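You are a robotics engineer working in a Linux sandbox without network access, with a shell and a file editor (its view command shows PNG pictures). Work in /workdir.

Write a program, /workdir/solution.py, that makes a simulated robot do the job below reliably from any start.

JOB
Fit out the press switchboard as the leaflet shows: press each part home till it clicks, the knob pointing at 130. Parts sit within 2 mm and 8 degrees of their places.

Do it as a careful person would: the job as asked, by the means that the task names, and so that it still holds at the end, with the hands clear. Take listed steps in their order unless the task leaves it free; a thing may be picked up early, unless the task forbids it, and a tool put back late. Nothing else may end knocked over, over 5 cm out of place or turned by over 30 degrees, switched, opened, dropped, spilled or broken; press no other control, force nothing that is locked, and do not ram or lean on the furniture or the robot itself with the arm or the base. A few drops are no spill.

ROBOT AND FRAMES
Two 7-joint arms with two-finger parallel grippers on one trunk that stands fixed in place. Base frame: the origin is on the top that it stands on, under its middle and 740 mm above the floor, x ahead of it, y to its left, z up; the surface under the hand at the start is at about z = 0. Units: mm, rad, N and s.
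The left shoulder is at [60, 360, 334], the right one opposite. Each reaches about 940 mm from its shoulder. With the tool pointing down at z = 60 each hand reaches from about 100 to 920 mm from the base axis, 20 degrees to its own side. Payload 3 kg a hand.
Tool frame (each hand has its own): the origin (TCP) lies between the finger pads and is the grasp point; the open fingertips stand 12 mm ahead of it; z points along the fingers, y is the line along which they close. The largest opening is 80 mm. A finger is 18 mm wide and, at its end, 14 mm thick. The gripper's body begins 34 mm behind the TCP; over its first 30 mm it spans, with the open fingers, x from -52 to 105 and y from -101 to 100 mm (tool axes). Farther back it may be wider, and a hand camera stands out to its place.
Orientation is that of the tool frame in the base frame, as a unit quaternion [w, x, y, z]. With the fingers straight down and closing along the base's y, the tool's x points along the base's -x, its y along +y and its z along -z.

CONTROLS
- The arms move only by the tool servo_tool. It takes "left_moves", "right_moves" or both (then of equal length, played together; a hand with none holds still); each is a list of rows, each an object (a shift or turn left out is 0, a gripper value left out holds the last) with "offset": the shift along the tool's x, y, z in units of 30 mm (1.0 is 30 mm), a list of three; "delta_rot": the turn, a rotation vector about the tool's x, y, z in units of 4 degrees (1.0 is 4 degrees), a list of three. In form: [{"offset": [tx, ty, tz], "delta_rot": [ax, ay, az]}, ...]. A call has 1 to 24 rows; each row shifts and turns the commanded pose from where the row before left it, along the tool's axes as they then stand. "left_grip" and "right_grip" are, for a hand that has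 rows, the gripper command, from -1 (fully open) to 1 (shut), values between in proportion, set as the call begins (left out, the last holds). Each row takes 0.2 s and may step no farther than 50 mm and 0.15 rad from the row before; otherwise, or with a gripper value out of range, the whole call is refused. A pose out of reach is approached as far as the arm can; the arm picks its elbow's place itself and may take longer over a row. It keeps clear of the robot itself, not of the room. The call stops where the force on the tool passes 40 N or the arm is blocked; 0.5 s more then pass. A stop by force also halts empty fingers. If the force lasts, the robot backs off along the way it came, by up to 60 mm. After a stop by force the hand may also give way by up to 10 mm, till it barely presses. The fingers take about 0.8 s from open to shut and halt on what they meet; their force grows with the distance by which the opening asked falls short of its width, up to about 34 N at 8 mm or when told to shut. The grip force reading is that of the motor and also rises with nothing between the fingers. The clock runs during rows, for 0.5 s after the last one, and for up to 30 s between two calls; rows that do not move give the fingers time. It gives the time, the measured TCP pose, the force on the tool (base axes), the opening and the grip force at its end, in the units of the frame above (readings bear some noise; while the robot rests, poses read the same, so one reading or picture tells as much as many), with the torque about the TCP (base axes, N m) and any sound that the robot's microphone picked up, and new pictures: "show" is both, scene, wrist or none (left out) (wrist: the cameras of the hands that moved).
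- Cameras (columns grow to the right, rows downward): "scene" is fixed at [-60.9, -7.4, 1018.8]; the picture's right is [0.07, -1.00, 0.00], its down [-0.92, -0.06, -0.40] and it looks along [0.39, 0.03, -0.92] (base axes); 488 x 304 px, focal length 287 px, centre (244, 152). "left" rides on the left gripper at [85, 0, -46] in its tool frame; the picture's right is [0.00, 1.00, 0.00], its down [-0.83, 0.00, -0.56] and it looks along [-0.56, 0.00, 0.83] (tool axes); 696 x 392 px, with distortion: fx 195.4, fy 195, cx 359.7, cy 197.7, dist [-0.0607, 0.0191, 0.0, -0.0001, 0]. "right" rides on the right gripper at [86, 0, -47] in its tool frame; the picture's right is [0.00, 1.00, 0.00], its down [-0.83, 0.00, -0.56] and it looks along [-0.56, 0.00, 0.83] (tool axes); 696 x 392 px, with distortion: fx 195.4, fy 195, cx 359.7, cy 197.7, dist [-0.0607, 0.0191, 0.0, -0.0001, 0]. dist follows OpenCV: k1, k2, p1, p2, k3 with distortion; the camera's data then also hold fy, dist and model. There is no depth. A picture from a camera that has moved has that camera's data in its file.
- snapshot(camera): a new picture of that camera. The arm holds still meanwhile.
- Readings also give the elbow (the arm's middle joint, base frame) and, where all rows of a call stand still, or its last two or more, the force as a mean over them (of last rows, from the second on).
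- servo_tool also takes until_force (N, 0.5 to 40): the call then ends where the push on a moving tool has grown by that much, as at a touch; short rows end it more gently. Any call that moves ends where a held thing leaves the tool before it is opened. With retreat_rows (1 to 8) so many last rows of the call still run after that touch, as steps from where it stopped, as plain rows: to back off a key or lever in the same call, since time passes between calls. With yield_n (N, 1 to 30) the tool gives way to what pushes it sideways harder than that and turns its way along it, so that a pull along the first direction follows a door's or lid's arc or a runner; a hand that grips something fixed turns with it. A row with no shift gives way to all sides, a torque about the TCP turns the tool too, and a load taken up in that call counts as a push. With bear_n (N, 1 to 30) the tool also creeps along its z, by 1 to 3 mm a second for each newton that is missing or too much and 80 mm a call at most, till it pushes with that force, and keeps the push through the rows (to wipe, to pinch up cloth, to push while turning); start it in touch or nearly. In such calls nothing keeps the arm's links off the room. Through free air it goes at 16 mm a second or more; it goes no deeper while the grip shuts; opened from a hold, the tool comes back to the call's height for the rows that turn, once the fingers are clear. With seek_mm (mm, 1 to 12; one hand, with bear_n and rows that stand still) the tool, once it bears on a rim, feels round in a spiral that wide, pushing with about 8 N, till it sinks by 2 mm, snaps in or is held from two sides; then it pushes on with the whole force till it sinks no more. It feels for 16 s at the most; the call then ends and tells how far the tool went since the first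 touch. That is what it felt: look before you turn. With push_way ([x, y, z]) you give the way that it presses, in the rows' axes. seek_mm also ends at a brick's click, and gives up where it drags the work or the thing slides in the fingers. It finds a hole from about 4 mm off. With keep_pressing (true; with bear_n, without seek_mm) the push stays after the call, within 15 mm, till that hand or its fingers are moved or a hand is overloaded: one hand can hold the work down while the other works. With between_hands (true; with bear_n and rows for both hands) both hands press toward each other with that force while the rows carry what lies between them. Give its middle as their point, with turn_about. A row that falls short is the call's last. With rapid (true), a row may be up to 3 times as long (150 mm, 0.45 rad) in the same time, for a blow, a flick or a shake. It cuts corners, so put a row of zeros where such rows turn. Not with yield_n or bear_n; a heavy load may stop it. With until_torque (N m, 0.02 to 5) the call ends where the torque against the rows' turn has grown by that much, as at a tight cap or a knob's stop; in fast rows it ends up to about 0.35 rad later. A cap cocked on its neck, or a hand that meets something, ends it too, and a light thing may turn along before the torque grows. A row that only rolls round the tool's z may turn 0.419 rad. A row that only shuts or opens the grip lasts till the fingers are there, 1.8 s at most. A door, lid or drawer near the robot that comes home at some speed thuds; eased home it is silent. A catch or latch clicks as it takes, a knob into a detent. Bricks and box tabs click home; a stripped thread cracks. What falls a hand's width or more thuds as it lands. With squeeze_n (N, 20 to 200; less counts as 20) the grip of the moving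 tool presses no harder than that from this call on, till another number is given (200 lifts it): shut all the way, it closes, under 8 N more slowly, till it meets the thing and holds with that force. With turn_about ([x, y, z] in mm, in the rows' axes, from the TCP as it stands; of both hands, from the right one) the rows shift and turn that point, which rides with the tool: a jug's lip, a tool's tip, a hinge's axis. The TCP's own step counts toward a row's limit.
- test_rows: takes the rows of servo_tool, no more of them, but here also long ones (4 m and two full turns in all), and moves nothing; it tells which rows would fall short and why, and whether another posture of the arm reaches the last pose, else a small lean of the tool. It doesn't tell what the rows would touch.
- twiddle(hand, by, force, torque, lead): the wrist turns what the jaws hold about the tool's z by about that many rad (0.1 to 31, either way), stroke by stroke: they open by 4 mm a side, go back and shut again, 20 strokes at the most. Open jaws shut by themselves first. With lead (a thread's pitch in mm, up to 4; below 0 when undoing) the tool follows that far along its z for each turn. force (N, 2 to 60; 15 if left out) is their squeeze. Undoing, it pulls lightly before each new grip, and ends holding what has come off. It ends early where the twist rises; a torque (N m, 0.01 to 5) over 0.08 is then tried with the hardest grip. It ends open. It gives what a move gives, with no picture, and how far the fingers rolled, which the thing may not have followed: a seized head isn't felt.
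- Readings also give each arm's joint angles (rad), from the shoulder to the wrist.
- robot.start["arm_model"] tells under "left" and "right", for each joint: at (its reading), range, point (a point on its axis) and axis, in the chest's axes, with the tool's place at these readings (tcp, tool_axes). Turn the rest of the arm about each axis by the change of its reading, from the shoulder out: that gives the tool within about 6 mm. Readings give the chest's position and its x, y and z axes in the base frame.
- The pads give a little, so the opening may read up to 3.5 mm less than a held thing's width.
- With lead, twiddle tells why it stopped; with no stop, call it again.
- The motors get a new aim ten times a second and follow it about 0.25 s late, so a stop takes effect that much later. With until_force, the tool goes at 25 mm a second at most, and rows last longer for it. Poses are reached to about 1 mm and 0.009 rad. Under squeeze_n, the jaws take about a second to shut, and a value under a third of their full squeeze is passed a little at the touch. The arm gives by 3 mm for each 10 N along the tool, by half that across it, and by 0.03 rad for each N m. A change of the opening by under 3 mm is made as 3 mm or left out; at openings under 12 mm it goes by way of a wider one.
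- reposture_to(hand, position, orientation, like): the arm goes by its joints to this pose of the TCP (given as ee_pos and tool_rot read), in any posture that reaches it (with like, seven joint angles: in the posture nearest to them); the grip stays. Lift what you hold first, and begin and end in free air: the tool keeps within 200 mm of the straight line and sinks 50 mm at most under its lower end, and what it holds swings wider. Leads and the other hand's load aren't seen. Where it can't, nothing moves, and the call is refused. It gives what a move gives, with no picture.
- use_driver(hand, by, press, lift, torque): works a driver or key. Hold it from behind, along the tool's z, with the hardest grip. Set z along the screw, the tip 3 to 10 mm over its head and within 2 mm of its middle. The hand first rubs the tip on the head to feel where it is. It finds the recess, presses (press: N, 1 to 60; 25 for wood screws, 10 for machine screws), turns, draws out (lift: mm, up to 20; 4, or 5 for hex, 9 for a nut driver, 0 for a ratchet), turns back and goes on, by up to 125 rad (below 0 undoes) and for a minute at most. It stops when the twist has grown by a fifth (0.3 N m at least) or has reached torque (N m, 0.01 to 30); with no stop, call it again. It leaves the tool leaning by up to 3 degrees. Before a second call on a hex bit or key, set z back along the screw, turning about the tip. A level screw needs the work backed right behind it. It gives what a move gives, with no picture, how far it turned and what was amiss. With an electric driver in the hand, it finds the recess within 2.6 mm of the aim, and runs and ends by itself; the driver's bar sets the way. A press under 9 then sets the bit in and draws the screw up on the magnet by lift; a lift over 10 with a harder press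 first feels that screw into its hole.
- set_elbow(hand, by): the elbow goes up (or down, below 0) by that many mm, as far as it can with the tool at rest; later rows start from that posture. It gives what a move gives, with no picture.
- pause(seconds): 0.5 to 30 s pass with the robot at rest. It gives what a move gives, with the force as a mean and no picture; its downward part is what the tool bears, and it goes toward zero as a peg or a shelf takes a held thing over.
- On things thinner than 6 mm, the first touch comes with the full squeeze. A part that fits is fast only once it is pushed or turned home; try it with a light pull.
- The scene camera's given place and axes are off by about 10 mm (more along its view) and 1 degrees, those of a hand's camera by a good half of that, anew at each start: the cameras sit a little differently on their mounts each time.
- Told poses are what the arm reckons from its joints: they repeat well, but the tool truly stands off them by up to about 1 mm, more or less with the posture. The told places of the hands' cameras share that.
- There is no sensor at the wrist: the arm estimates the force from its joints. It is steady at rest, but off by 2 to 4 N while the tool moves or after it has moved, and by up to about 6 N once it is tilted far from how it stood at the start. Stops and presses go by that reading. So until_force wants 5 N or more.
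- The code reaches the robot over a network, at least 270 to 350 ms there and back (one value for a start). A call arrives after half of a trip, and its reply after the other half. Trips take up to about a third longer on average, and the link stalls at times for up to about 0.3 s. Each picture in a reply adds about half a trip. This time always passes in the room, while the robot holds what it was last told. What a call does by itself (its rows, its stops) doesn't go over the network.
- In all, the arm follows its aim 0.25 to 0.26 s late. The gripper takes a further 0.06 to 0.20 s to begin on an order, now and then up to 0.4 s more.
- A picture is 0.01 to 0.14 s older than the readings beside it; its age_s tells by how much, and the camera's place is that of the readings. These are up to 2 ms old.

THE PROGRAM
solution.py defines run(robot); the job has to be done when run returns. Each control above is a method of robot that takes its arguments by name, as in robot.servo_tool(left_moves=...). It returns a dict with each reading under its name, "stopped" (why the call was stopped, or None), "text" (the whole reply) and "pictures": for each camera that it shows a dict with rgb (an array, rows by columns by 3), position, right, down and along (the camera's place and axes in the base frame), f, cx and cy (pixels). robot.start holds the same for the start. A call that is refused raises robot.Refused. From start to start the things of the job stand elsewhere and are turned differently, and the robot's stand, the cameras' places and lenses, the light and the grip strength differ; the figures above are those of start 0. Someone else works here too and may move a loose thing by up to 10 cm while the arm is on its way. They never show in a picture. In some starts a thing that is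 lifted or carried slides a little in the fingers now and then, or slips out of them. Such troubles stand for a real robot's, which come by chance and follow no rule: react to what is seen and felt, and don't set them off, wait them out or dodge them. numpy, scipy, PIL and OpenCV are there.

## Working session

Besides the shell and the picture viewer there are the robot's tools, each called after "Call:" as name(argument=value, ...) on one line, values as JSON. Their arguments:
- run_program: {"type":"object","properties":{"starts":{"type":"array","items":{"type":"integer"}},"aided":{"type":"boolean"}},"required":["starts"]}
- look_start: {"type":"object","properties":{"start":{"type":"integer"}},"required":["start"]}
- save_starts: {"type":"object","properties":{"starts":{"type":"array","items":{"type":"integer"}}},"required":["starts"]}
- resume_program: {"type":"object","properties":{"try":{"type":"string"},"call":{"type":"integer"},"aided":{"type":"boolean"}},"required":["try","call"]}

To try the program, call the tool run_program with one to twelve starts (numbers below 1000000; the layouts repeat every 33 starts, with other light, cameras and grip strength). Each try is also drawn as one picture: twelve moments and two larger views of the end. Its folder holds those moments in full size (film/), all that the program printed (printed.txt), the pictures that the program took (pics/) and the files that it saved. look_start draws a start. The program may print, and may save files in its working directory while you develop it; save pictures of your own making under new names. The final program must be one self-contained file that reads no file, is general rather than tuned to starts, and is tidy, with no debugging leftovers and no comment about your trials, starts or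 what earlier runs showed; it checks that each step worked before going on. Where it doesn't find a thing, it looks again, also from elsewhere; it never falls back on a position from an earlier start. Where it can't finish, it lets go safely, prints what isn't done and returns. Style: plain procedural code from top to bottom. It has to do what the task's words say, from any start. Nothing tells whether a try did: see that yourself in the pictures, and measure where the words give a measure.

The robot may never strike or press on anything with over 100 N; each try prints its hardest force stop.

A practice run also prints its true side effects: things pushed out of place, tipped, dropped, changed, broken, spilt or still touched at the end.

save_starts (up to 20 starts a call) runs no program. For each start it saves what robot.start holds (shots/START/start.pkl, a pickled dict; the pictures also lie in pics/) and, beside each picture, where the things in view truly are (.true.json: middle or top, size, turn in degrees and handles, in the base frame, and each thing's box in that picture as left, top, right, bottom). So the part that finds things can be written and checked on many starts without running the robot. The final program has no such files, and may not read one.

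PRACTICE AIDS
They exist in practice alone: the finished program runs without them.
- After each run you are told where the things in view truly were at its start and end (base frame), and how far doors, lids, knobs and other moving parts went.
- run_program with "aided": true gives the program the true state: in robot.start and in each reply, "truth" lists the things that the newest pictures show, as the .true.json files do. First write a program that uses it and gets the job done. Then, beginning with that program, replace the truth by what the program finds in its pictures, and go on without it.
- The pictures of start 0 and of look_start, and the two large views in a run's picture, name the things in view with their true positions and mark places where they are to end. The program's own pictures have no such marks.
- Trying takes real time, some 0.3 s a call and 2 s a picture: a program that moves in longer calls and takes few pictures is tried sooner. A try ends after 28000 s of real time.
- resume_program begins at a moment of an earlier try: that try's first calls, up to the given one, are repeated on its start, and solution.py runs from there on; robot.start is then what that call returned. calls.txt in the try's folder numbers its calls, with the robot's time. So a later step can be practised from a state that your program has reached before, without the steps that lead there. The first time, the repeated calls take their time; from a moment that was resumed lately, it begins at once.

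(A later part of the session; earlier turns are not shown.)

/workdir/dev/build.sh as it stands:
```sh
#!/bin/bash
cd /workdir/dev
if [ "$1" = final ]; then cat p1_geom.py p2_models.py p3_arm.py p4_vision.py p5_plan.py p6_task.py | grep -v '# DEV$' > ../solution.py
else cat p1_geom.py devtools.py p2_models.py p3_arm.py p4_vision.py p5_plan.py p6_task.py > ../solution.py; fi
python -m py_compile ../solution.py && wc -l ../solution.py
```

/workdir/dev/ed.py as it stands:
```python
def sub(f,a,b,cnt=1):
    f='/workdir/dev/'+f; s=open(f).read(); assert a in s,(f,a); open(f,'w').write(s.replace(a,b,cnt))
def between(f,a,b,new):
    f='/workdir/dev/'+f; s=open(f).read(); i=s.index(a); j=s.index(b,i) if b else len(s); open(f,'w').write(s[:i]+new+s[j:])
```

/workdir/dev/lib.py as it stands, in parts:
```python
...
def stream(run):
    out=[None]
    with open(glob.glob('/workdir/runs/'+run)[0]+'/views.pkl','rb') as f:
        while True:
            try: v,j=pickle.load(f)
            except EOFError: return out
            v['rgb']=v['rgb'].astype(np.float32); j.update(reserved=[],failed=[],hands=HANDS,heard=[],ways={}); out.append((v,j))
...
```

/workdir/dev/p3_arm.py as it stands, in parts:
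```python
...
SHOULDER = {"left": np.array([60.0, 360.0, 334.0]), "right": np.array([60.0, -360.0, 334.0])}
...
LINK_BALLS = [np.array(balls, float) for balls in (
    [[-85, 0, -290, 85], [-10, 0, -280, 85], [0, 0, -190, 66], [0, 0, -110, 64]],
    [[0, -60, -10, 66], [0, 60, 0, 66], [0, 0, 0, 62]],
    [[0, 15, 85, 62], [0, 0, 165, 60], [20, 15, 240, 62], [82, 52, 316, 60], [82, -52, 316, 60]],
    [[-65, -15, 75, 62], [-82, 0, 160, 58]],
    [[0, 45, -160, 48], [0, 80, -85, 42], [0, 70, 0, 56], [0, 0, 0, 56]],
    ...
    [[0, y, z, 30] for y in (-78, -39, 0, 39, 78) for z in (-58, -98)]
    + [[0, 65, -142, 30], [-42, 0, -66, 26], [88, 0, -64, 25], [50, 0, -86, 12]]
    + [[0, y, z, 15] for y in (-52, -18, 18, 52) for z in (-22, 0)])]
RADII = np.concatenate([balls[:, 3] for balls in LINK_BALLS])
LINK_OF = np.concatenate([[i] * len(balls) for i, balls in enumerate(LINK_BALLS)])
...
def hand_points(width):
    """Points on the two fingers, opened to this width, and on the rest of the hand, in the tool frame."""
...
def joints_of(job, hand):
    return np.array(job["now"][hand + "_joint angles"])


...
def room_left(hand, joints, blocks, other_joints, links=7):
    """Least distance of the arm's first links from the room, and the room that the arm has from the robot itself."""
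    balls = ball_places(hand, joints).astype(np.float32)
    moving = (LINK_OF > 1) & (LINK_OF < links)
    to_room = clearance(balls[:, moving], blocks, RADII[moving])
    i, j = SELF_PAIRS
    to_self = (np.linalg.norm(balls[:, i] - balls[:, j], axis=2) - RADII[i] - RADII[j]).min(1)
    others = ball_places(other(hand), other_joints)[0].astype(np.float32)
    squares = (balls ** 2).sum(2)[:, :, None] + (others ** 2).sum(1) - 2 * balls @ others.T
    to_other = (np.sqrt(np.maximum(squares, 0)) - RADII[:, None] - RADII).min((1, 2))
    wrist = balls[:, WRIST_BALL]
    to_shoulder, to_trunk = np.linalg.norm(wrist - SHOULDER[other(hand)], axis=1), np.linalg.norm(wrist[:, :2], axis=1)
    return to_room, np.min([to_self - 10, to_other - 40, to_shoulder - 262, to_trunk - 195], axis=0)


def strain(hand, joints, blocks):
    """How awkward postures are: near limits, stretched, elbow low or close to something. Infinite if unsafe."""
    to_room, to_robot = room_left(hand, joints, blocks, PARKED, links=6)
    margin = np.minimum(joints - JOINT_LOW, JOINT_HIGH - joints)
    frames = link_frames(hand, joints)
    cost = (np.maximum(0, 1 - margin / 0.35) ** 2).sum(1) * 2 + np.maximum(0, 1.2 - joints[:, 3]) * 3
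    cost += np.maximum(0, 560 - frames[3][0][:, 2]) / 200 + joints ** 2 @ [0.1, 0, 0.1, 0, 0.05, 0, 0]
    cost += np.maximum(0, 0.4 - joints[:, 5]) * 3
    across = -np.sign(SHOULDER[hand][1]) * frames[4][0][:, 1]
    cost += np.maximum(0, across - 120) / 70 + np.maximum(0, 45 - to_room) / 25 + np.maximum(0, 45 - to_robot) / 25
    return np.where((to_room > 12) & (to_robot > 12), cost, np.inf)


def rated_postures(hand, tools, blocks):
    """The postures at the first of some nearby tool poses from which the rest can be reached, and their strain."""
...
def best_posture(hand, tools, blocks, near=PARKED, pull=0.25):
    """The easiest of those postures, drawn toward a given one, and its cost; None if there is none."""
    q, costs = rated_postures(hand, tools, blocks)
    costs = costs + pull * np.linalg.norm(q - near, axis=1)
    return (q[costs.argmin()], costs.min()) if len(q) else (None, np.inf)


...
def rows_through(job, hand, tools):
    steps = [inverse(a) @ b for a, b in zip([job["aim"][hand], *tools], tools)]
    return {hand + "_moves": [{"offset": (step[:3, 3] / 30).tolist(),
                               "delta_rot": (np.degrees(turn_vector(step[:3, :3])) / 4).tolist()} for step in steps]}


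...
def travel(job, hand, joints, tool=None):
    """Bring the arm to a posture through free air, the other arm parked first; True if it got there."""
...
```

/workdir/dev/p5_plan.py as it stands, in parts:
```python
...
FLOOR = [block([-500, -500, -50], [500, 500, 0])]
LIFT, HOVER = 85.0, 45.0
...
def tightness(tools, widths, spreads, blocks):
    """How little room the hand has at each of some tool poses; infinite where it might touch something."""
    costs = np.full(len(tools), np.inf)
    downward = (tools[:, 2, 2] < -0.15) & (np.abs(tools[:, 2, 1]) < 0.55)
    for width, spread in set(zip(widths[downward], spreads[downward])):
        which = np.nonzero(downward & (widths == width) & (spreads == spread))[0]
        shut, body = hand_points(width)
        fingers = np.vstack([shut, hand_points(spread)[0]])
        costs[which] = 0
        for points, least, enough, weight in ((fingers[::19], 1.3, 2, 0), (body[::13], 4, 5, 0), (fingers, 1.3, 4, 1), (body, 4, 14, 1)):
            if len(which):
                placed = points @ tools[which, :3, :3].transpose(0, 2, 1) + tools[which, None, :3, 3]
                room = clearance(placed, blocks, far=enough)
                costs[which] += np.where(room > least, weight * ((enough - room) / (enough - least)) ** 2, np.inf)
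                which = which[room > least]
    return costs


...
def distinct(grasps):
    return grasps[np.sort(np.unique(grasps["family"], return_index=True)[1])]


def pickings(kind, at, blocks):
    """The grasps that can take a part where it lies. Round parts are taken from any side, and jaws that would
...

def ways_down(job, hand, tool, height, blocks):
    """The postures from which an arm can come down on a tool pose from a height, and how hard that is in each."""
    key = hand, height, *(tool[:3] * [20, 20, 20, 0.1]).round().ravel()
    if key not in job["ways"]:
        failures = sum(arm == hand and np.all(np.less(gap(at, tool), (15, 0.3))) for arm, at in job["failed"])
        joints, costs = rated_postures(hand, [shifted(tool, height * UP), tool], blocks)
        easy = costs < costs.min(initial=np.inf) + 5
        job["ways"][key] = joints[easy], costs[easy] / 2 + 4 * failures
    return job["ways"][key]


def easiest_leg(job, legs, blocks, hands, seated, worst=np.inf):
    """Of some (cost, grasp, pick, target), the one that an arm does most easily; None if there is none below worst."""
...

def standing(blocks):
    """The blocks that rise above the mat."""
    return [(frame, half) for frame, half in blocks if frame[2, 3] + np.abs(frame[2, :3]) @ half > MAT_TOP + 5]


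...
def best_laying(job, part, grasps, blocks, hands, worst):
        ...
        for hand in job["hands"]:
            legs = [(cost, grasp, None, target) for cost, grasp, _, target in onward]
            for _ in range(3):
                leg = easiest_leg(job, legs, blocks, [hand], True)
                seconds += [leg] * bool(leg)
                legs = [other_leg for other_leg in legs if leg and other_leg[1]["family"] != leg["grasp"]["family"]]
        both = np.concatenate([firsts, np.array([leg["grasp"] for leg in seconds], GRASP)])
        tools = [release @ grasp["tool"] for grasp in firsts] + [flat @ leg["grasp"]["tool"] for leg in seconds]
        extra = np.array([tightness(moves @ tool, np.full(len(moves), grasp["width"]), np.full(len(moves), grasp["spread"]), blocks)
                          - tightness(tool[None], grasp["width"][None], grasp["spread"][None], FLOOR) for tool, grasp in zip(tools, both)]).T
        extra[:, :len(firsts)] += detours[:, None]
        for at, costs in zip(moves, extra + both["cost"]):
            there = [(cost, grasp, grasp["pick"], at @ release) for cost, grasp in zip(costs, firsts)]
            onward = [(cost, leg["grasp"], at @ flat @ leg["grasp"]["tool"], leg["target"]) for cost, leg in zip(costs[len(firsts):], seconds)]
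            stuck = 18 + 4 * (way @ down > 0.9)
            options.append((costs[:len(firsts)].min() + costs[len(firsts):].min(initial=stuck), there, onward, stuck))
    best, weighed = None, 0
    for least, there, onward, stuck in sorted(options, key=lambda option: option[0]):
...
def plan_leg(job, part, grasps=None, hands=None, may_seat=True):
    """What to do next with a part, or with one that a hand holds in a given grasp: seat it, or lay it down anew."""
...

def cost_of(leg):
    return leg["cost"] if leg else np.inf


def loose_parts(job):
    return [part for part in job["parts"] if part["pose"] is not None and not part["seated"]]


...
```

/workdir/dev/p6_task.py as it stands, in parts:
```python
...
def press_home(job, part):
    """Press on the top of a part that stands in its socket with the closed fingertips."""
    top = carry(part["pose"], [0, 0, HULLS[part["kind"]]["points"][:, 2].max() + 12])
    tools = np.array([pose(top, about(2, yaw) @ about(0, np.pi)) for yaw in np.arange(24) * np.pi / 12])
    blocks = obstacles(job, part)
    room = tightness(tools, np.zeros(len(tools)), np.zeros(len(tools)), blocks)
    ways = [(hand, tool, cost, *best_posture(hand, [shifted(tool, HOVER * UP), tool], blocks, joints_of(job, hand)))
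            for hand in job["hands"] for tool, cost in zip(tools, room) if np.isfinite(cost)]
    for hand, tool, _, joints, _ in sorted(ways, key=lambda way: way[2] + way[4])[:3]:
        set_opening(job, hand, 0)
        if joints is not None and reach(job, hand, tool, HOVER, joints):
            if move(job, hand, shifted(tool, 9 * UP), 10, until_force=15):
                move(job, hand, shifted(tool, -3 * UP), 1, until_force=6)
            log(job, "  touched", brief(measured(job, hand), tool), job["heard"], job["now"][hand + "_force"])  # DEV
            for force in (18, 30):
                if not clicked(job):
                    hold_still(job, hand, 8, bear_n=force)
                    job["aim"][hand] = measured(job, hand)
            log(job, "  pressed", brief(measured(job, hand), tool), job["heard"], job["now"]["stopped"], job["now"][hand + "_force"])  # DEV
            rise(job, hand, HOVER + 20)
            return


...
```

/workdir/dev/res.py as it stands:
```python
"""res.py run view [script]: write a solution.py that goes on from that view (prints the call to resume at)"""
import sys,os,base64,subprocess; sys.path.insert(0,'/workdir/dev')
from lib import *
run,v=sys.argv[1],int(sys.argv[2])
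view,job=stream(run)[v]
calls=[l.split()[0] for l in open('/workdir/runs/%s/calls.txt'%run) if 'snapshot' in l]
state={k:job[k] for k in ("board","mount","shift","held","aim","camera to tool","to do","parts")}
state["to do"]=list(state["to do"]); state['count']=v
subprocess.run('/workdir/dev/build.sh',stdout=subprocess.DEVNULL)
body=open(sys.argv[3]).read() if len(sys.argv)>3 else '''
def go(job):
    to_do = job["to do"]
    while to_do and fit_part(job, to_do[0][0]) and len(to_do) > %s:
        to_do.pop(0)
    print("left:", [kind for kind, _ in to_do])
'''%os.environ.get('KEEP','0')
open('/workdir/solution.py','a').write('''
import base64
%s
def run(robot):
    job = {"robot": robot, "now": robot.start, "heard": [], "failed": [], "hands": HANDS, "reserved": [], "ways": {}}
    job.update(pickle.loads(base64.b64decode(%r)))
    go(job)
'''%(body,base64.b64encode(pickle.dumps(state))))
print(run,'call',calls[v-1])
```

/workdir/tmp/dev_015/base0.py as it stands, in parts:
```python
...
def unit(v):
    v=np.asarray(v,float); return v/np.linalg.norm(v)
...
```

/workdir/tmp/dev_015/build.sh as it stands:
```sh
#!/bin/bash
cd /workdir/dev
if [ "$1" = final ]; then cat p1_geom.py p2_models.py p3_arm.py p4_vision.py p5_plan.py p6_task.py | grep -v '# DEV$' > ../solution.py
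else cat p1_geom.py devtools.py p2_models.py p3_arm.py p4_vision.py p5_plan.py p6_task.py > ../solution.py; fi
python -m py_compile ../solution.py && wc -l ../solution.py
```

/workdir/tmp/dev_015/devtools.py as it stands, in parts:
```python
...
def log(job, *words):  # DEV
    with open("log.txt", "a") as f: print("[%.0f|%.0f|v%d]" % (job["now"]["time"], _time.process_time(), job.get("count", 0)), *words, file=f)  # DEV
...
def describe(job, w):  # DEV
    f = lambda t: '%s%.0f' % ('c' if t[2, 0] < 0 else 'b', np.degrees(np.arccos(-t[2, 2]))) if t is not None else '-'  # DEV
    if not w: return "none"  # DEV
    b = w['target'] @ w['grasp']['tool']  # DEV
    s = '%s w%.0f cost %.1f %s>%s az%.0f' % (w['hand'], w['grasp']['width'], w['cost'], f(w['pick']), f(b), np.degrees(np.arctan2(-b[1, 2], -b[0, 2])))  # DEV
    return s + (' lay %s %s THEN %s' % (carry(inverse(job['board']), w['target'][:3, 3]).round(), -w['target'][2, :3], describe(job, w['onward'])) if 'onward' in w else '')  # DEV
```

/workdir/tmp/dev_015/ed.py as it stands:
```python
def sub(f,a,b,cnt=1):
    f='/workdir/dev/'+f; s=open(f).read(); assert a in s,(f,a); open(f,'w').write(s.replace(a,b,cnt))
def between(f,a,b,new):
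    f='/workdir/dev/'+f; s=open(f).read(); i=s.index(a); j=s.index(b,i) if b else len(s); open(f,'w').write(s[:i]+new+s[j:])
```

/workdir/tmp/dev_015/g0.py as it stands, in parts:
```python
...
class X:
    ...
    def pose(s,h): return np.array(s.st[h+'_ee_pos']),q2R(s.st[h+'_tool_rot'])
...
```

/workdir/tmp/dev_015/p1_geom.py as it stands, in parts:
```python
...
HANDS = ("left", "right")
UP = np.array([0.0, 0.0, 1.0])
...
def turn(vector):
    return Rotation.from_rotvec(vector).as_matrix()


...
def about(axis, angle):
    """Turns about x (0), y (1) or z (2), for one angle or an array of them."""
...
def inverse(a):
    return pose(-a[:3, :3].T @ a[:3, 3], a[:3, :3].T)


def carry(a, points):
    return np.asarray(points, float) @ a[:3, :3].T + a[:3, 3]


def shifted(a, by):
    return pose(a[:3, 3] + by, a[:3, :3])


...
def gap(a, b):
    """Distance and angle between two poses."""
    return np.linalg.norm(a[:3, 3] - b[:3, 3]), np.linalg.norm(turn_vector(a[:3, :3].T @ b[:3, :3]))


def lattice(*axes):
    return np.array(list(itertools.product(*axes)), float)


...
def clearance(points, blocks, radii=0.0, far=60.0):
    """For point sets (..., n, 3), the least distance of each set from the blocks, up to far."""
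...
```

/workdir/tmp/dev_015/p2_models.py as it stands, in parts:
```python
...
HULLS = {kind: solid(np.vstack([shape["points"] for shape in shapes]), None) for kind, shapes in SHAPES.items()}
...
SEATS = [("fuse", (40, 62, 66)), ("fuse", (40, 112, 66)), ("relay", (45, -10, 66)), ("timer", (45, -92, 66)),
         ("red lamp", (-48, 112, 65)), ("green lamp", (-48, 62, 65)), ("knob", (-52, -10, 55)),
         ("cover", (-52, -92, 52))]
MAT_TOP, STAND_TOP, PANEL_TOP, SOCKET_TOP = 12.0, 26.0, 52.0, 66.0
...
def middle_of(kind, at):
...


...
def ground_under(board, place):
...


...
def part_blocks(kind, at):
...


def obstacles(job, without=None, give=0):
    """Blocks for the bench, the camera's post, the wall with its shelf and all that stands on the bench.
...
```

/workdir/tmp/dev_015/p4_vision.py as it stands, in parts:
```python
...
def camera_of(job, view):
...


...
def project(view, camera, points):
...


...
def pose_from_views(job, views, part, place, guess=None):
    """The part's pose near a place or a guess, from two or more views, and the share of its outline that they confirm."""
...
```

View /workdir/tmp/o.png

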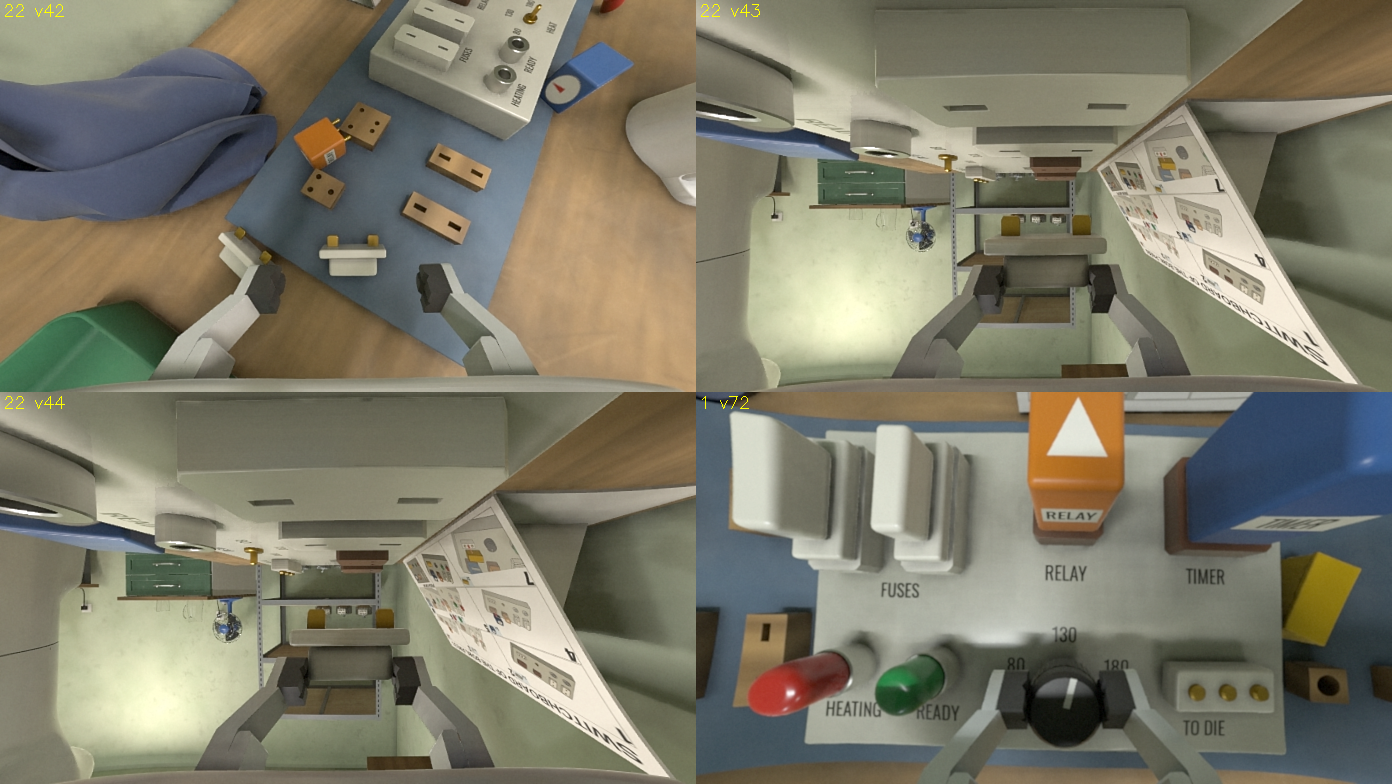

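```bash
cd /workdir; export OMP_NUM_THREADS=1 OPENBLAS_NUM_THREADS=1; cat > tmp/go1.py <<'E'
def go(job):
    import re
    robot = job["robot"]; out = []
    for hand in HANDS:
        for bearing in (0.0, 0.6, 1.1):
            away = about(2, bearing) @ [1, 0, 0]
            for tilt in (0, 0.4, 0.8):
                for yaw in (0, np.pi / 2, np.pi, -np.pi / 2):
                    rot = about(2, bearing) @ about(1, tilt) @ about(2, yaw) @ about(0, np.pi)
                    tools = [pose(SHOULDER["right"] * [1, 1, 0] + away * d + [0, 0, 20], rot) for d in np.linspace(310, 90, 23)]
                    high = pose(tools[0][:3, 3] + 190 * UP, rot)
                    q = best_posture(hand, [high, shifted(high, -90 * UP), tools[0]], obstacles(job)[:3], joints_of(job, hand))[0]
                    if q is None or not travel(job, hand, q, high):
                        continue
                    text = robot.test_rows(**rows_through(job, hand, tools))["text"]
                    m = re.search(r"\(row (\d+): ([^;]*)", text)
                    k = int(m.group(1)) - 1 if m else 22
                    mine = [k2 for k2, t in enumerate(tools) if best_posture(hand, [t], obstacles(job)[:3])[0] is not None]
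                    out.append((hand, bearing, tilt, yaw, k, m and m.group(2), joints_of(job, hand)))
                    print(hand[0], bearing, tilt, round(yaw, 1), 310 - 10 * k, "mine", 310 - 10 * max(mine, default=-1) - 10, m and m.group(2)[-22:])
    pickle.dump(out, open("out.pkl", "wb"))
E
python dev/res.py 023_start4 37 tmp/go1.py
```

```text
023_start4 call 104
```

Call:
resume_program(try="023_start4", call=104, aided=true)

```text
start 4: the program ran to its end; ended at 530 s after 141 calls; force stops 0; side effects: none; picture: runs/027_start4/film.png
truly, at the start (base frame, mm): fuse carrier middle [289.0, 312.0, 24.0], turned -162.0 degrees; fuse carrier middle [193.0, 283.0, 19.0], turned 141.0 degrees; heater relay middle [390.0, 327.0, 27.0], turned 17.0 degrees; press timer middle [374.0, 187.0, 34.0], turned 174.0 degrees; red pilot lamp middle [282.0, -396.0, 23.0], turned 150.0 degrees; green pilot lamp middle [244.0, -345.0, 23.0], turned 37.0 degrees; heat knob middle [261.0, -295.0, 22.0], turned 111.0 degrees; terminal cover middle [408.0, -288.0, 23.0], turned 19.0 degrees; switchboard leaflet middle [624.0, -244.0, 133.0], turned -90.0 degrees; blue work shorts middle [626.0, 319.0, 33.0], its own corners (two of the hem, then the upper outer ends) [[574.0, 328.0, 1.0], [579.0, 211.0, 1.0], [687.0, 197.0, 3.0], [714.0, 346.0, 3.0]], the middle of its top edge [642.0, 241.0, 1.0], 18% lying open; press switchboard middle [365.0, -20.0, 41.0], turned -90.0 degrees; electrical parts board middle [365.0, -20.0, 13.0], turned -90.0 degrees
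truly, at the end (base frame, mm): fuse carrier middle [289.0, 312.0, 24.0], turned -162.0 degrees; fuse carrier middle [193.0, 283.0, 19.0], turned 141.0 degrees; heater relay middle [390.0, 327.0, 27.0], turned 17.0 degrees; press timer middle [374.0, 187.0, 34.0], turned 174.0 degrees; red pilot lamp middle [282.0, -396.0, 23.0], turned 150.0 degrees; green pilot lamp middle [244.0, -345.0, 23.0], turned 37.0 degrees; heat knob middle [261.0, -295.0, 22.0], turned 111.0 degrees; terminal cover middle [408.0, -288.0, 23.0], turned 19.0 degrees; press switchboard middle [365.0, -20.0, 41.0], turned -90.0 degrees; electrical parts board middle [365.0, -20.0, 13.0], turned -90.0 degrees
0 mine 160  meet the robot's body
l 0.6 0.4 1.6 170 mine 200  meet the robot's body
l 0.6 0.4 3.1 170 mine 190  meet the robot's body
l 0.6 0.4 -1.6 170 mine 200  meet the robot's body
l 0.6 0.8 0 100 mine 130  meet the robot's body
l 0.6 0.8 1.6 150 mine 170  meet the robot's body
l 0.6 0.8 3.1 130 mine 150  meet the robot's body
l 0.6 0.8 -1.6 150 mine 170  meet the robot's body
l 1.1 0 0 150 mine 190  meet the robot's body
l 1.1 0 1.6 200 mine 230  meet the robot's body
l 1.1 0 3.1 210 mine 240  meet the robot's body
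l 1.1 0 -1.6 200 mine 230  meet the robot's body
l 1.1 0.4 0 130 mine 160  meet the robot's body
l 1.1 0.4 1.6 170 mine 200  meet the robot's body
l 1.1 0.4 3.1 170 mine 200  meet the robot's body
l 1.1 0.4 -1.6 170 mine 200  meet the robot's body
l 1.1 0.8 0 100 mine 140  meet the robot's body
l 1.1 0.8 1.6 140 mine 180  meet the robot's body
l 1.1 0.8 3.1 130 mine 150  meet the robot's body
l 1.1 0.8 -1.6 140 mine 180  meet the robot's body
r 0.0 0 0 150 mine 160  meet the robot's body
r 0.0 0 1.6 190 mine 200  meet the robot's body
r 0.0 0 3.1 200 mine 200  meet the robot's body
r 0.0 0 -1.6 200 mine 200  meet the robot's body
r 0.0 0.4 0 180 mine 120  meet the robot's body
r 0.0 0.4 1.6 170 mine 160  meet the robot's body
r 0.0 0.4 3.1 170 mine 160  meet the robot's body
r 0.0 0.4 -1.6 170 mine 160  meet the robot's body
r 0.0 0.8 0 100 mine 100  meet the robot's body
r 0.0 0.8 1.6 140 mine 140  meet the robot's body
r 0.0 0.8 3.1 130 mine 120  meet the robot's body
r 0.0 0.8 -1.6 140 mine 140  meet the robot's body
r 0.6 0 0 150 mine 160  meet the robot's body
r 0.6 0 1.6 200 mine 200 (1 is at the shoulder)
r 0.6 0.4 0 180 mine 130  meet the robot's body
r 0.6 0.4 1.6 180 mine 160  meet the robot's body
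r 0.6 0.4 3.1 180 mine 160  meet the robot's body
r 0.6 0.4 -1.6 180 mine 160  meet the robot's body
r 0.6 0.8 0 100 mine 100  meet the robot's body
r 0.6 0.8 1.6 140 mine 140  meet the robot's body
r 0.6 0.8 3.1 130 mine 120  meet the robot's body
r 0.6 0.8 -1.6 140 mine 140  meet the robot's body
r 1.1 0 1.6 200 mine 200  meet the robot's body
r 1.1 0.4 0 170 mine 130 (1 is at the shoulder)
r 1.1 0.4 1.6 180 mine 170  meet the robot's body
r 1.1 0.4 3.1 170 mine 160  meet the robot's body
r 1.1 0.4 -1.6 170 mine 170  meet the robot's body
r 1.1 0.8 0 100 mine 110  meet the robot's body
r 1.1 0.8 1.6 140 mine 150  meet the robot's body
r 1.1 0.8 3.1 130 mine 120  meet the robot's body
r 1.1 0.8 -1.6 140 mine 150  meet the robot's body
```

```bash
cd /workdir/dev; export OMP_NUM_THREADS=1 OPENBLAS_NUM_THREADS=1; python - <<'E'
from ed import *
sub('p3_arm.py','[[-85, 0, -290, 85], [-10, 0, -280, 85],','[[-85, 0, -290, 91], [-10, 0, -280, 91],')
sub('p3_arm.py','''RADII[:, None] - RADII).min((1, 2))''','''RADII[:, None] - RADII - 25 * (LINK_OF > 0)).min((1, 2))''')
sub('p3_arm.py','to_other - 40,','to_other - 15,')
between('p5_plan.py','def cost_of(leg):','def loose_parts','''def slides(job, part, blocks):
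    """The straight ways on which a part can slide, as (merit, shift): the roomier their end, the better."""
    points = np.vstack([carry(frame, half * lattice(*[np.linspace(-1, 1, 5)] * 3))
                        for frame, half in part_blocks(part["kind"], part["pose"])])
    middle, walls = middle_of(part["kind"], part["pose"]), standing(blocks, points[:, 2].min())
    shifts = np.arange(0, 121, 8)[:, None] * about(2, np.arange(24) * np.pi / 12)[:, None, :, 0]
    room = clearance(points + shifts[:, :, None], walls)
    free = np.logical_and.accumulate(room > np.clip(room[:, :1] - 0.5, -3, 1), axis=1)
    shifts = shifts[:, 3::3][free[:, 3::3]]
    shifts = shifts[np.all(np.abs(carry(inverse(job["board"]), middle + shifts)[:, :2] - [-60, 0]) < [230, 470], axis=1)]
    if not len(shifts):
        return []
    to_feet = np.min([np.linalg.norm((middle + shifts - foot)[:, :2], axis=1) for foot in SHOULDER.values()], axis=0)
    merits = clearance((middle + shifts)[:, None], walls + job["reserved"], far=80) + np.minimum(to_feet, 260)
    return sorted(zip(merits - 0.1 * np.linalg.norm(shifts, axis=1), shifts), key=lambda slide: -slide[0])


def shoving(job, part, shift, blocks):
    """The easiest way to push a part along a shift with the closed fingers; None if there is none."""
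    kind, way = part["kind"], unit(shift)
    middle, points = middle_of(kind, part["pose"]), carry(part["pose"], HULLS[kind]["points"])
    leans = [np.eye(3)] + [turn(tilt * side) for tilt in (0.4, 0.8) for side in about(2, np.arange(8) * np.pi / 4)[:, :, 0]]
    yaws, tips, ways = np.arctan2(way[1], way[0]) + np.arange(8) * np.pi / 4, hand_points(0)[0], []
    for lean, yaw, height in itertools.product(leans, yaws, (3, 17)):
        rot = lean @ about(2, yaw) @ about(0, np.pi)
        place = np.append((middle - rot[:, 2] * 6)[:2], points[:, 2].min() + height - (tips @ rot[2]).min())
        starts = np.array([pose(place - back * way, rot) for back in np.arange(20, 70, 4)])
        behind = np.isfinite(tightness(starts, 0, 0, part_blocks(kind, part["pose"])))
        if behind.any() and not behind.all():
            sweep = np.array([shifted(starts[behind.argmax()], shift * share) for share in np.linspace(0, 1, 8)])
            cost = tightness(sweep, 0, 0, blocks).max() + 4 * (1 + rot[2, 2]) + abs(np.sin(2 * (yaw - yaws[0]))) + height / 8
            ways.append((cost, sweep[0], sweep[-1]))
    best = None
    for (cost, start, end), hand in itertools.product(sorted(ways, key=lambda way: way[0]), job["hands"]):
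        if cost >= cost_of(best):
            break
        joints, strains = rated_postures(hand, [shifted(start, LIFT * UP), start, end, shifted(end, LIFT * UP)], blocks)
        cost += strains.min(initial=np.inf) / 2 + 4 * failures(job, hand, start)
        if cost < cost_of(best):
            best = {"hand": hand, "pick": start, "shift": shift, "postures": [joints[strains.argmin()]], "cost": cost}
    return best


def plan_shove(job, part):
    """A push that leaves a part where it is easier to take; None if there is none."""
    blocks, kind, legs = obstacles(job, part), part["kind"], []
    for merit, shift in slides(job, part, blocks)[:40]:
        leg = shoving(job, part, shift, blocks)
        if leg:
            middle = middle_of(kind, part["pose"]) + shift
            lowest = carry(part["pose"], HULLS[kind]["points"])[:, 2].min()
            end = shifted(part["pose"], shift + (ground_under(job["board"], middle) - lowest) * UP)
            takes = [(grasp["cost"], grasp, None, end) for grasp in distinct(pickings(kind, end, blocks))]
            ease = min(15, cost_of(easiest_leg(job, takes, blocks, job["hands"], False, 15)))
            legs.append({**leg, "target": end, "cost": leg["cost"] + ease - merit / 15})
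            log(job, "  slide", shift, "merit %.0f ease %.1f" % (merit, ease), describe(job, leg)) if job.get("talk") else 0  # DEV
        if len(legs) == 8:
            break
    return min(legs, key=cost_of, default=None)


def cost_of(leg):
    return leg["cost"] if leg else np.inf


''')
sub('p5_plan.py','''def standing(blocks):
    """The blocks that rise above the mat."""
    return [(frame, half) for frame, half in blocks if frame[2, 3] + np.abs(frame[2, :3]) @ half > MAT_TOP + 5]''',
'''def standing(blocks, ground=MAT_TOP):
    """The blocks that rise above some ground."""
    return [(frame, half) for frame, half in blocks if frame[2, 3] + np.abs(frame[2, :3]) @ half > ground + 5]''')
sub('p5_plan.py','''    costs = np.full(len(tools), np.inf)
    downward''','''    costs, widths, spreads = np.broadcast_arrays(np.full(len(tools), np.inf), widths, spreads)
    downward''')
sub('p5_plan.py','''        failures = sum(arm == hand and np.all(np.less(gap(at, tool), (15, 0.3))) for arm, at in job["failed"])
''','')
sub('p5_plan.py','costs[easy] / 2 + 4 * failures','costs[easy] / 2 + 4 * failures(job, hand, tool)')
sub('p5_plan.py','def ways_down(','''def failures(job, hand, tool):
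    """How often a hand has already failed at about this tool pose."""
    return sum(arm == hand and np.all(np.less(gap(at, tool), (15, 0.3))) for arm, at in job["failed"])


def ways_down(''')
sub('p5_plan.py','''tightness(moves @ tool, np.full(len(moves), grasp["width"]), np.full(len(moves), grasp["spread"]), blocks)
                          - tightness(tool[None], grasp["width"][None], grasp["spread"][None], FLOOR) for tool, grasp in zip(tools, both)]).T''',
'''tightness(moves @ tool, width, spread, blocks) - tightness(tool[None], width, spread, FLOOR)
                          for tool, width, spread in zip(tools, both["width"], both["spread"])]).T''')
sub('p6_task.py','tightness(tools, np.zeros(len(tools)), np.zeros(len(tools)), blocks)','tightness(tools, 0, 0, blocks)')
sub('devtools.py','''    b = w['target'] @''','''    if "shift" in w: return "%s pushing %s cost %.1f %s z %.0f" % (w["hand"], w["shift"], w["cost"], f(w["pick"]), w["pick"][2, 3])  # DEV
    b = w['target'] @''')
E
cd ..; cat > tmp/cases.py <<'E'
import sys; sys.path.insert(0,'/workdir/dev')
from lib import *
CASES=[('019_start25','fuse',-1),('018_start18','fuse',47),('019_start28','fuse',-1),('023_start30','fuse',-1),('023_start22','timer',38)]
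def load(run,kind,v):
    S=stream(run); view,job=S[v]; job['held']=dict.fromkeys(HANDS)
    if run=='023_start22':
        job['to do']=job['to do'][3:]
        for p in job['parts'][:3]: p['pose']=None
    else:
        job['to do']=list(SEATS[1:])
        for p in job['parts'][:2]:
            if p['pose'] is None and (run!='018_start18' or p['seated']): p['pose']=job['board']@pose(SEATS[0][1]); p['seated']=True
            elif p['pose'] is None: p['pose']=pose_from_views(job,[s[0] for s in S[45:48]],p,carry(job['board'],[3,192,23]))[0]
    return S,job,[p for p in job['parts'] if p['kind']==kind and not p['seated']][0]
if __name__=='__main__':
    for c in CASES[int(sys.argv[1]):int(sys.argv[2])]:
        S,job,part=load(*c); job['talk']=1; kind=c[1]; at=part['pose']
        print(c,carry(inverse(job['board']),middle_of(kind,at)).round(),at[:3,0],describe(job,plan_leg(job,part)))
        t=time.time(); leg=plan_shove(job,part); print('->',describe(job,leg),'%.0fs'%(time.time()-t))
        if leg: part['pose']=leg['target']; print('then',describe(job,plan_leg(job,part)))
E
python tmp/cases.py 0 2 > tmp/1.txt 2>&1 & python tmp/cases.py 2 5 > tmp/2.txt 2>&1; wait; cat tmp/1.txt tmp/2.txt | sed 's/  */ /g' | cut -c1-170
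```

```text
('019_start25', 'fuse', -1) [ -4. 192. 23.] [-0.25 0.97 -0. ] none
 slide [12. 20.78 0. ] merit 287 ease 3.3 right pushing [12. 20.78 0. ] cost 1.6 b23 z 33
 slide [ 16.97 -16.97 0. ] merit 286 ease 6.4 right pushing [ 16.97 -16.97 0. ] cost 2.4 b0 z 42
 slide [12.42 46.36 0. ] merit 285 ease 2.2 right pushing [12.42 46.36 0. ] cost 2.6 b23 z 47
 slide [ 6.21 23.18 0. ] merit 283 ease 3.4 right pushing [ 6.21 23.18 0. ] cost 2.6 b23 z 47
 slide [ 0. 48. 0.] merit 281 ease 2.6 right pushing [ 0. 48. 0.] cost 2.7 b0 z 42
 slide [ 20.78 -12. 0. ] merit 280 ease 7.6 right pushing [ 20.78 -12. 0. ] cost 2.4 b0 z 42
 slide [ 0. 24. 0.] merit 277 ease 3.6 right pushing [ 0. 24. 0.] cost 2.6 b0 z 42
-> right pushing [12. 20.78 0. ] cost -14.2 b23 z 33 6s
then right w60 cost 9.8 b2>b2 az-120 lay [-64. 334. 25.] [-0. -0.96 0.28] THEN left w44 cost 4.4 b50>c56 az90
('018_start18', 'fuse', 47) [ 3. 192. 23.] [ 0.85 0.52 -0. ] none
 slide [ -6.21 -23.18 0. ] merit 286 ease 15.0 left pushing [ -6.21 -23.18 0. ] cost 1.1 b23 z 33
 slide [ 6.21 -23.18 0. ] merit 286 ease 15.0 left pushing [ 6.21 -23.18 0. ] cost 1.3 b23 z 34
 slide [-12. -20.78 0. ] merit 283 ease 2.1 left pushing [-12. -20.78 0. ] cost 2.6 c23 z 46
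 slide [-16.97 -16.97 0. ] merit 277 ease 1.9 left pushing [-16.97 -16.97 0. ] cost 2.8 c23 z 45
 slide [-20.78 -12. 0. ] merit 271 ease 1.7 left pushing [-20.78 -12. 0. ] cost 2.8 b23 z 46
-> left pushing [-12. -20.78 0. ] cost -14.1 c23 z 46 5s
then left w60 cost 10.5 b6>b6 az90 lay [ 0. -193. 25.] [-0. -0.96 0.28] THEN left w44 cost 6.1 c26>b80 az90
('019_start28', 'fuse', -1) [-177. 152. 11.] [ 0.05 1. -0. ] none
 slide [-24. 41.57 0. ] merit 248 ease 2.7 left pushing [-24. 41.57 0. ] cost 5.6 c23 z 33
 slide [-12. 20.78 0. ] merit 223 ease 3.8 left pushing [-12. 20.78 0. ] cost 5.6 c23 z 33
 slide [-16.97 16.97 0. ] merit 223 ease 3.9 left pushing [-16.97 16.97 0. ] cost 5.5 c23 z 31
 slide [-20.78 12. 0. ] merit 221 ease 4.6 left pushing [-20.78 12. 0. ] cost 3.6 c23 z 34
 slide [-23.18 6.21 0. ] merit 217 ease 4.9 left pushing [-23.18 6.21 0. ] cost 3.5 c23 z 33
 slide [-24. 0. 0.] merit 211 ease 5.0 left pushing [-24. 0. 0.] cost 3.5 c23 z 31
 slide [-46.36 -12.42 0. ] merit 209 ease 5.1 right pushing [-46.36 -12.42 0. ] cost 6.0 b46 z 35
 slide [-23.18 -6.21 0. ] merit 205 ease 4.9 left pushing [-23.18 -6.21 0. ] cost 4.5 c23 z 34
-> left pushing [-24. 41.57 0. ] cost -8.3 c23 z 33 37s
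then left w44 cost 7.3 b30>b30 az60 lay [-24. 334. 25.] [-0. -0.96 0.28] THEN right w44 cost 4.2 b50>c56 az90
('023_start30', 'fuse', -1) [-154. 87. 20.] [0.94 0.15 0.3 ] none
 slide [-16.97 -16.97 0. ] merit 170 ease 15.0 right pushing [-16.97 -16.97 0. ] cost 7.0 b23 z 34
 slide [-20.78 -12. 0. ] merit 168 ease 15.0 right pushing [-20.78 -12. 0. ] cost 6.5 c23 z 35
 slide [-23.18 -6.21 0. ] merit 167 ease 15.0 right pushing [-23.18 -6.21 0. ] cost 6.5 c23 z 34
-> right pushing [-20.78 -12. 0. ] cost 10.3 c23 z 35 32s
then none
('023_start22', 'timer', 38) [-142. 23. 32.] [ 0.88 -0.47 0.01] right w67 cost 11.6 b35>b36 az-120 lay [ -40. -309. 34.] [-0. 1. -0.] THEN right w44 cost 1.9 b46>c44 az-9
 slide [-16.97 16.97 0. ] merit 210 ease 5.9 right pushing [-16.97 16.97 0. ] cost 7.7 b23 z 44
-> right pushing [-16.97 16.97 0. ] cost -0.5 b23 z 44 24s
then right w44 cost 7.2 b49>c40 az-90
```

```bash
cd /workdir; export OMP_NUM_THREADS=1 OPENBLAS_NUM_THREADS=1; cat > tmp/a.py <<'E'
import sys; sys.path.insert(0,'/workdir/tmp')
from cases import *
S,job,part=load(*CASES[3]); blocks=obstacles(job,part)
print([(round(m),s[:2].round().tolist()) for m,s in slides(job,part,blocks)])
print(carry(part['pose'],HULLS['fuse']['points']).min(0))
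vs=[i for i in range(1,len(S)) if np.linalg.norm(project(S[i][0],camera_of(job,S[i][0]),middle_of('fuse',part['pose']))-[348,196])<110 and np.linalg.norm(S[i][0]['told'][:3,3]-middle_of('fuse',part['pose']))<215]
cv2.imwrite('tmp/o.png',np.hstack([pic(S[v][0],'v%d'%v) for v in vs[:2]])[...,::-1])
for shift in ([0,48,0],[0,-48,0]):
    print(describe(job,shoving(job,part,np.array(shift,float),blocks)))
E
python tmp/a.py
```

```text
[(219, [-60.0, -104.0]), (218, [-31.0, -116.0]), (212, [-0.0, -120.0]), (202, [-25.0, -93.0]), (201, [-48.0, -83.0]), (199, [-0.0, -96.0]), (195, [-85.0, -85.0]), (194, [-68.0, -68.0]), (188, [-19.0, -70.0]), (188, [-0.0, -72.0]), (187, [-36.0, -62.0]), (185, [-31.0, 116.0]), (184, [-60.0, 104.0]), (183, [0.0, 120.0]), (183, [-51.0, -51.0]), (178, [-0.0, -48.0]), (178, [-12.0, -46.0]), (177, [-24.0, -42.0]), (176, [-62.0, -36.0]), (174, [-34.0, -34.0]), (174, [-25.0, 93.0]), (174, [0.0, 96.0]), (173, [6.0, -23.0]), (172, [-0.0, -24.0]), (172, [-48.0, 83.0]), (171, [-6.0, -23.0]), (171, [-12.0, -21.0]), (171, [-42.0, -24.0]), (170, [-17.0, -17.0]), (169, [-83.0, -48.0]), (168, [-21.0, -12.0]), (167, [0.0, 72.0]), (167, [-23.0, -6.0]), (167, [-46.0, -12.0]), (166, [-19.0, 70.0]), (166, [6.0, 23.0]), (166, [-24.0, 0.0]), (165, [-68.0, 68.0]), (165, [-70.0, -19.0]), (165, [-36.0, 62.0]), (165, [-23.0, 6.0]), (165, [0.0, 24.0]), (164, [0.0, 48.0]), (164, [-6.0, 23.0]), (164, [-21.0, 12.0]), (164, [-104.0, -60.0]), (164, [-12.0, 21.0]), (164, [-17.0, 17.0]), (163, [-48.0, 0.0]), (163, [-12.0, 46.0]), (162, [-24.0, 42.0]), (162, [-51.0, 51.0]), (161, [-46.0, 12.0]), (161, [-34.0, 34.0]), (161, [-42.0, 24.0]), (159, [-62.0, 36.0]), (158, [-85.0, 85.0]), (156, [-72.0, 0.0]), (155, [-70.0, 19.0]), (146, [-93.0, -25.0]), (143, [-83.0, 48.0]), (133, [-116.0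, -31.0]), (131, [-96.0, 0.0]), (129, [-93.0, 25.0]), (128, [-104.0, 60.0]), (107, [-120.0, 0.0]), (104, [-116.0, 31.0])]
[ 179.03 -405.3     0.77]
none
none
```

View /workdir/tmp/o.png

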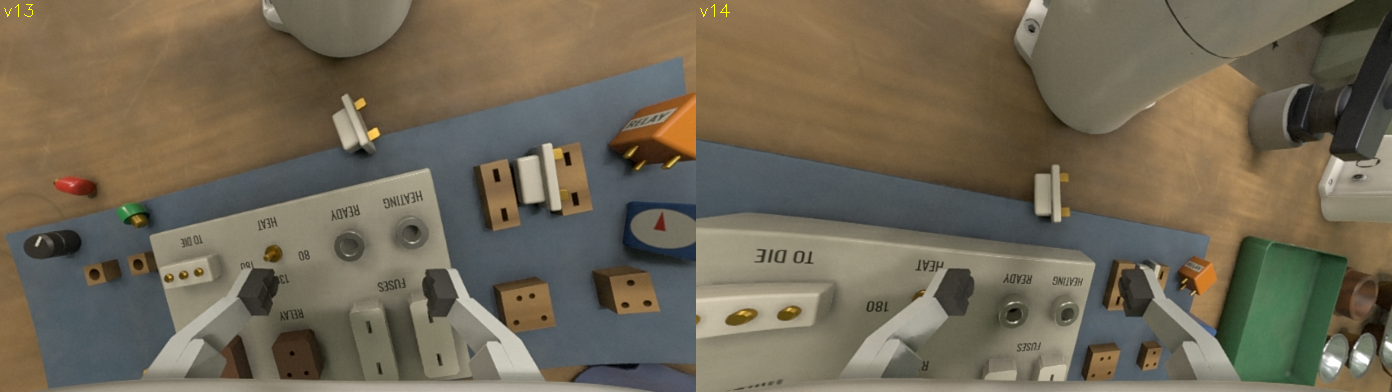

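```bash
cd /workdir/dev; export OMP_NUM_THREADS=1 OPENBLAS_NUM_THREADS=1; python - <<'E'
from ed import *
sub('p3_arm.py','[-42, 0, -66, 26]','[-32, 0, -66, 26]')
sub('p3_arm.py','def strain(','''def off_feet(tools):
    """At which of some tool poses the hand keeps clear of both arms' feet."""
    balls, clear = LINK_BALLS[-1], np.ones(len(tools), bool)
    for shoulder in SHOULDER.values():
        near = np.linalg.norm((tools[:, :3, 3] - shoulder)[:, :2], axis=1) < 280
        places = balls[:, :3] @ tools[near, :3, :3].transpose(0, 2, 1) + tools[near, None, :3, 3] - shoulder
        for *middle, radius in LINK_BALLS[0]:
            clear[near] &= np.all(np.linalg.norm(places - middle, axis=2) - balls[:, 3] > radius + 22, axis=1)
    return clear


def strain(''')
sub('p5_plan.py','(np.abs(tools[:, 2, 1]) < 0.55)\n','(np.abs(tools[:, 2, 1]) < 0.55) & off_feet(tools)\n')
between('p5_plan.py','def shoving(','def cost_of(leg):','''def push_starts(part, way):
    """Tool poses just behind a part from which the closed fingers can push it one way, and their costs."""
    middle, points = middle_of(part["kind"], part["pose"]), carry(part["pose"], HULLS[part["kind"]]["points"])
    rows = lattice((0, 0.2, 0.45, 0.8), np.arange(8) * np.pi / 4, np.arange(12) * np.pi / 6, (3, 17), (0, -11, 11))
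    tilt, bearing, yaw, height, aside = rows[(rows[:, 0] > 0) | (rows[:, 1] == 0)].T
    heading = about(2, np.arctan2(way[1], way[0]))
    tools = np.tile(np.eye(4), (len(tilt), 1, 1))
    rots = tools[:, :3, :3] = heading @ about(2, bearing) @ about(1, tilt) @ about(2, yaw - bearing) @ about(0, np.pi)
    tools[:, :3, 3] = middle - 6 * rots[:, :, 2] + aside[:, None] * heading[:, 1] - 18 * way
    tools[:, 2, 3] = points[:, 2].min() + height - (rots[:, 2] @ hand_points(0)[0].T).min(1)
    own = part_blocks(part["kind"], part["pose"])
    touching = reached = ~np.isfinite(tightness(tools, 0, 0, own))
    for _ in range(13):
        tools[touching, :3, 3] -= 4 * way
        touching = touching.copy()
        touching[touching] = ~np.isfinite(tightness(tools[touching], 0, 0, own))
    costs = 4 * (1 - np.cos(tilt)) + np.abs(np.sin(2 * yaw)) + height / 8 + np.abs(aside) / 6
    return tools[reached & ~touching], costs[reached & ~touching]


def shoving(job, starts, costs, shift, blocks):
    """The easiest way to push along a shift from one of some tool poses; None if there is none."""
    for share in np.linspace(0, 1, int(np.linalg.norm(shift) / 16) + 2):
        tools = starts.copy()
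        tools[:, :3, 3] += share * shift
        extra = tightness(tools, 0, 0, blocks)
        starts, costs = starts[np.isfinite(extra)], (costs + extra / 3)[np.isfinite(extra)]
    best = None
    for k, hand in itertools.product(np.argsort(costs)[:100], job["hands"]):
        if costs[k] + 1 >= cost_of(best):
            break
        tools = [shifted(starts[k], by) for by in (LIFT * UP, 0, shift, shift + LIFT * UP)]
        joints, strains = rated_postures(hand, tools, blocks)
        cost = costs[k] + strains.min(initial=np.inf) / 2 + 4 * failures(job, hand, starts[k])
        if cost < cost_of(best):
            best = {"hand": hand, "pick": starts[k], "shift": shift, "postures": [joints[strains.argmin()]], "cost": cost}
    return best


def plan_shove(job, part):
    """A push that leaves a part where it is easier to take; None if there is none."""
    blocks, kind, legs = obstacles(job, part), part["kind"], []
    starts = functools.cache(lambda way: push_starts(part, np.array(way)))
    lowest = carry(part["pose"], HULLS[kind]["points"])[:, 2].min()
    for merit, shift in slides(job, part, blocks)[:60]:
        leg = shoving(job, *starts(tuple(unit(shift).round(4))), shift, blocks)
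        if leg:
            end = shifted(part["pose"], shift + (ground_under(job["board"], middle_of(kind, part["pose"]) + shift) - lowest) * UP)
            takes = [(grasp["cost"], grasp, None, end) for grasp in distinct(pickings(kind, end, blocks))]
            ease = min(15, cost_of(easiest_leg(job, takes, blocks, job["hands"], False, 15)))
            legs.append({**leg, "target": end, "cost": leg["cost"] + ease - merit / 15})
            log(job, "  slide", shift, "merit %.0f ease %.1f" % (merit, ease), describe(job, leg)) if job.get("talk") else 0  # DEV
        if len(legs) == 8:
            break
    return min(legs, key=cost_of, default=None)


''')
E
cd ..; python tmp/cases.py 0 3 > tmp/1.txt 2>&1 & python tmp/cases.py 3 5 > tmp/2.txt 2>&1; wait; (grep -v slide tmp/1.txt; cat tmp/2.txt) | sed 's/  */ /g' | cut -c1-170
```

```text
('019_start25', 'fuse', -1) [ -4. 192. 23.] [-0.25 0.97 -0. ] none
-> right pushing [12.42 46.36 0. ] cost -14.3 c11 z 44 3s
then right w60 cost 8.9 b2>b2 az-120 lay [-64. 334. 25.] [-0. -0.96 0.28] THEN left w44 cost 4.4 b50>c56 az90
('018_start18', 'fuse', 47) [ 3. 192. 23.] [ 0.85 0.52 -0. ] none
-> left pushing [-12. -20.78 0. ] cost -14.1 c11 z 31 3s
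then left w60 cost 10.5 b6>b6 az90 lay [ 0. -193. 25.] [-0. -0.96 0.28] THEN left w44 cost 6.1 c26>b80 az90
('019_start28', 'fuse', -1) [-177. 152. 11.] [ 0.05 1. -0. ] none
-> left pushing [ 0. 72. 0.] cost -9.4 c26 z 34 5s
then left w60 cost 6.3 b18>b18 az60 lay [-24. 334. 25.] [-0. -0.96 0.28] THEN right w44 cost 4.2 b50>c56 az90
('023_start30', 'fuse', -1) [-154. 87. 20.] [0.94 0.15 0.3 ] right w26 cost 16.0 b13>c16 az60 lay [-247. -196. 12.] [-0. -1. -0.] THEN right w44 cost 5.0 b50>c56 az90
 slide [ -0. -120. 0.] merit 212 ease 2.4 right pushing [ -0. -120. 0.] cost 7.4 c11 z 32
 slide [-24.85 -92.73 0. ] merit 202 ease 2.8 right pushing [-24.85 -92.73 0. ] cost 8.0 c11 z 32
 slide [ -0. -96. 0.] merit 199 ease 2.6 right pushing [ -0. -96. 0.] cost 7.8 c11 z 32
 slide [-18.63 -69.55 0. ] merit 188 ease 3.2 right pushing [-18.63 -69.55 0. ] cost 7.5 c11 z 32
 slide [ -0. -72. 0.] merit 188 ease 3.1 right pushing [ -0. -72. 0.] cost 7.6 c11 z 32
 slide [ 0. 120. 0.] merit 183 ease 4.1 right pushing [ 0. 120. 0.] cost 8.3 b11 z 32
 slide [ -0. -48. 0.] merit 178 ease 3.5 right pushing [ -0. -48. 0.] cost 6.9 c11 z 32
 slide [-12.42 -46.36 0. ] merit 178 ease 3.6 right pushing [-12.42 -46.36 0. ] cost 7.5 c11 z 32
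-> right pushing [ -0. -120. 0.] cost -4.3 c11 z 32 4s
then right w60 cost 7.8 b46>b46 az30 lay [-226. 356. 13.] [-0. -0.96 0.28] THEN right w44 cost 5.0 c30>b76 az90
('023_start22', 'timer', 38) [-142. 23. 32.] [ 0.88 -0.47 0.01] right w67 cost 11.6 b35>b36 az-120 lay [ -40. -309. 34.] [-0. 1. -0.] THEN right w44 cost 1.9 b46>c44 az-9
 slide [-31.06 115.91 0. ] merit 250 ease 1.9 right pushing [-31.06 115.91 0. ] cost 8.0 c11 z 43
 slide [ 0. 120. 0.] merit 245 ease 3.1 right pushing [ 0. 120. 0.] cost 5.6 c11 z 42
 slide [-24.85 92.73 0. ] merit 236 ease 2.7 right pushing [-24.85 92.73 0. ] cost 8.0 c11 z 43
 slide [ 0. 96. 0.] merit 233 ease 4.0 right pushing [ 0. 96. 0.] cost 5.7 c11 z 42
 slide [ -31.06 -115.91 0. ] merit 233 ease 7.6 right pushing [ -31.06 -115.91 0. ] cost 7.3 c11 z 42
 slide [ -0. -120. 0.] merit 230 ease 4.8 right pushing [ -0. -120. 0.] cost 8.4 c11 z 43
 slide [-18.63 69.55 0. ] merit 224 ease 3.7 right pushing [-18.63 69.55 0. ] cost 8.0 c11 z 43
 slide [ 0. 72. 0.] merit 223 ease 4.3 right pushing [ 0. 72. 0.] cost 5.5 c11 z 42
-> right pushing [ 0. 120. 0.] cost -7.7 c11 z 42 4s
then right w44 cost 4.4 b45>c44 az-90
```

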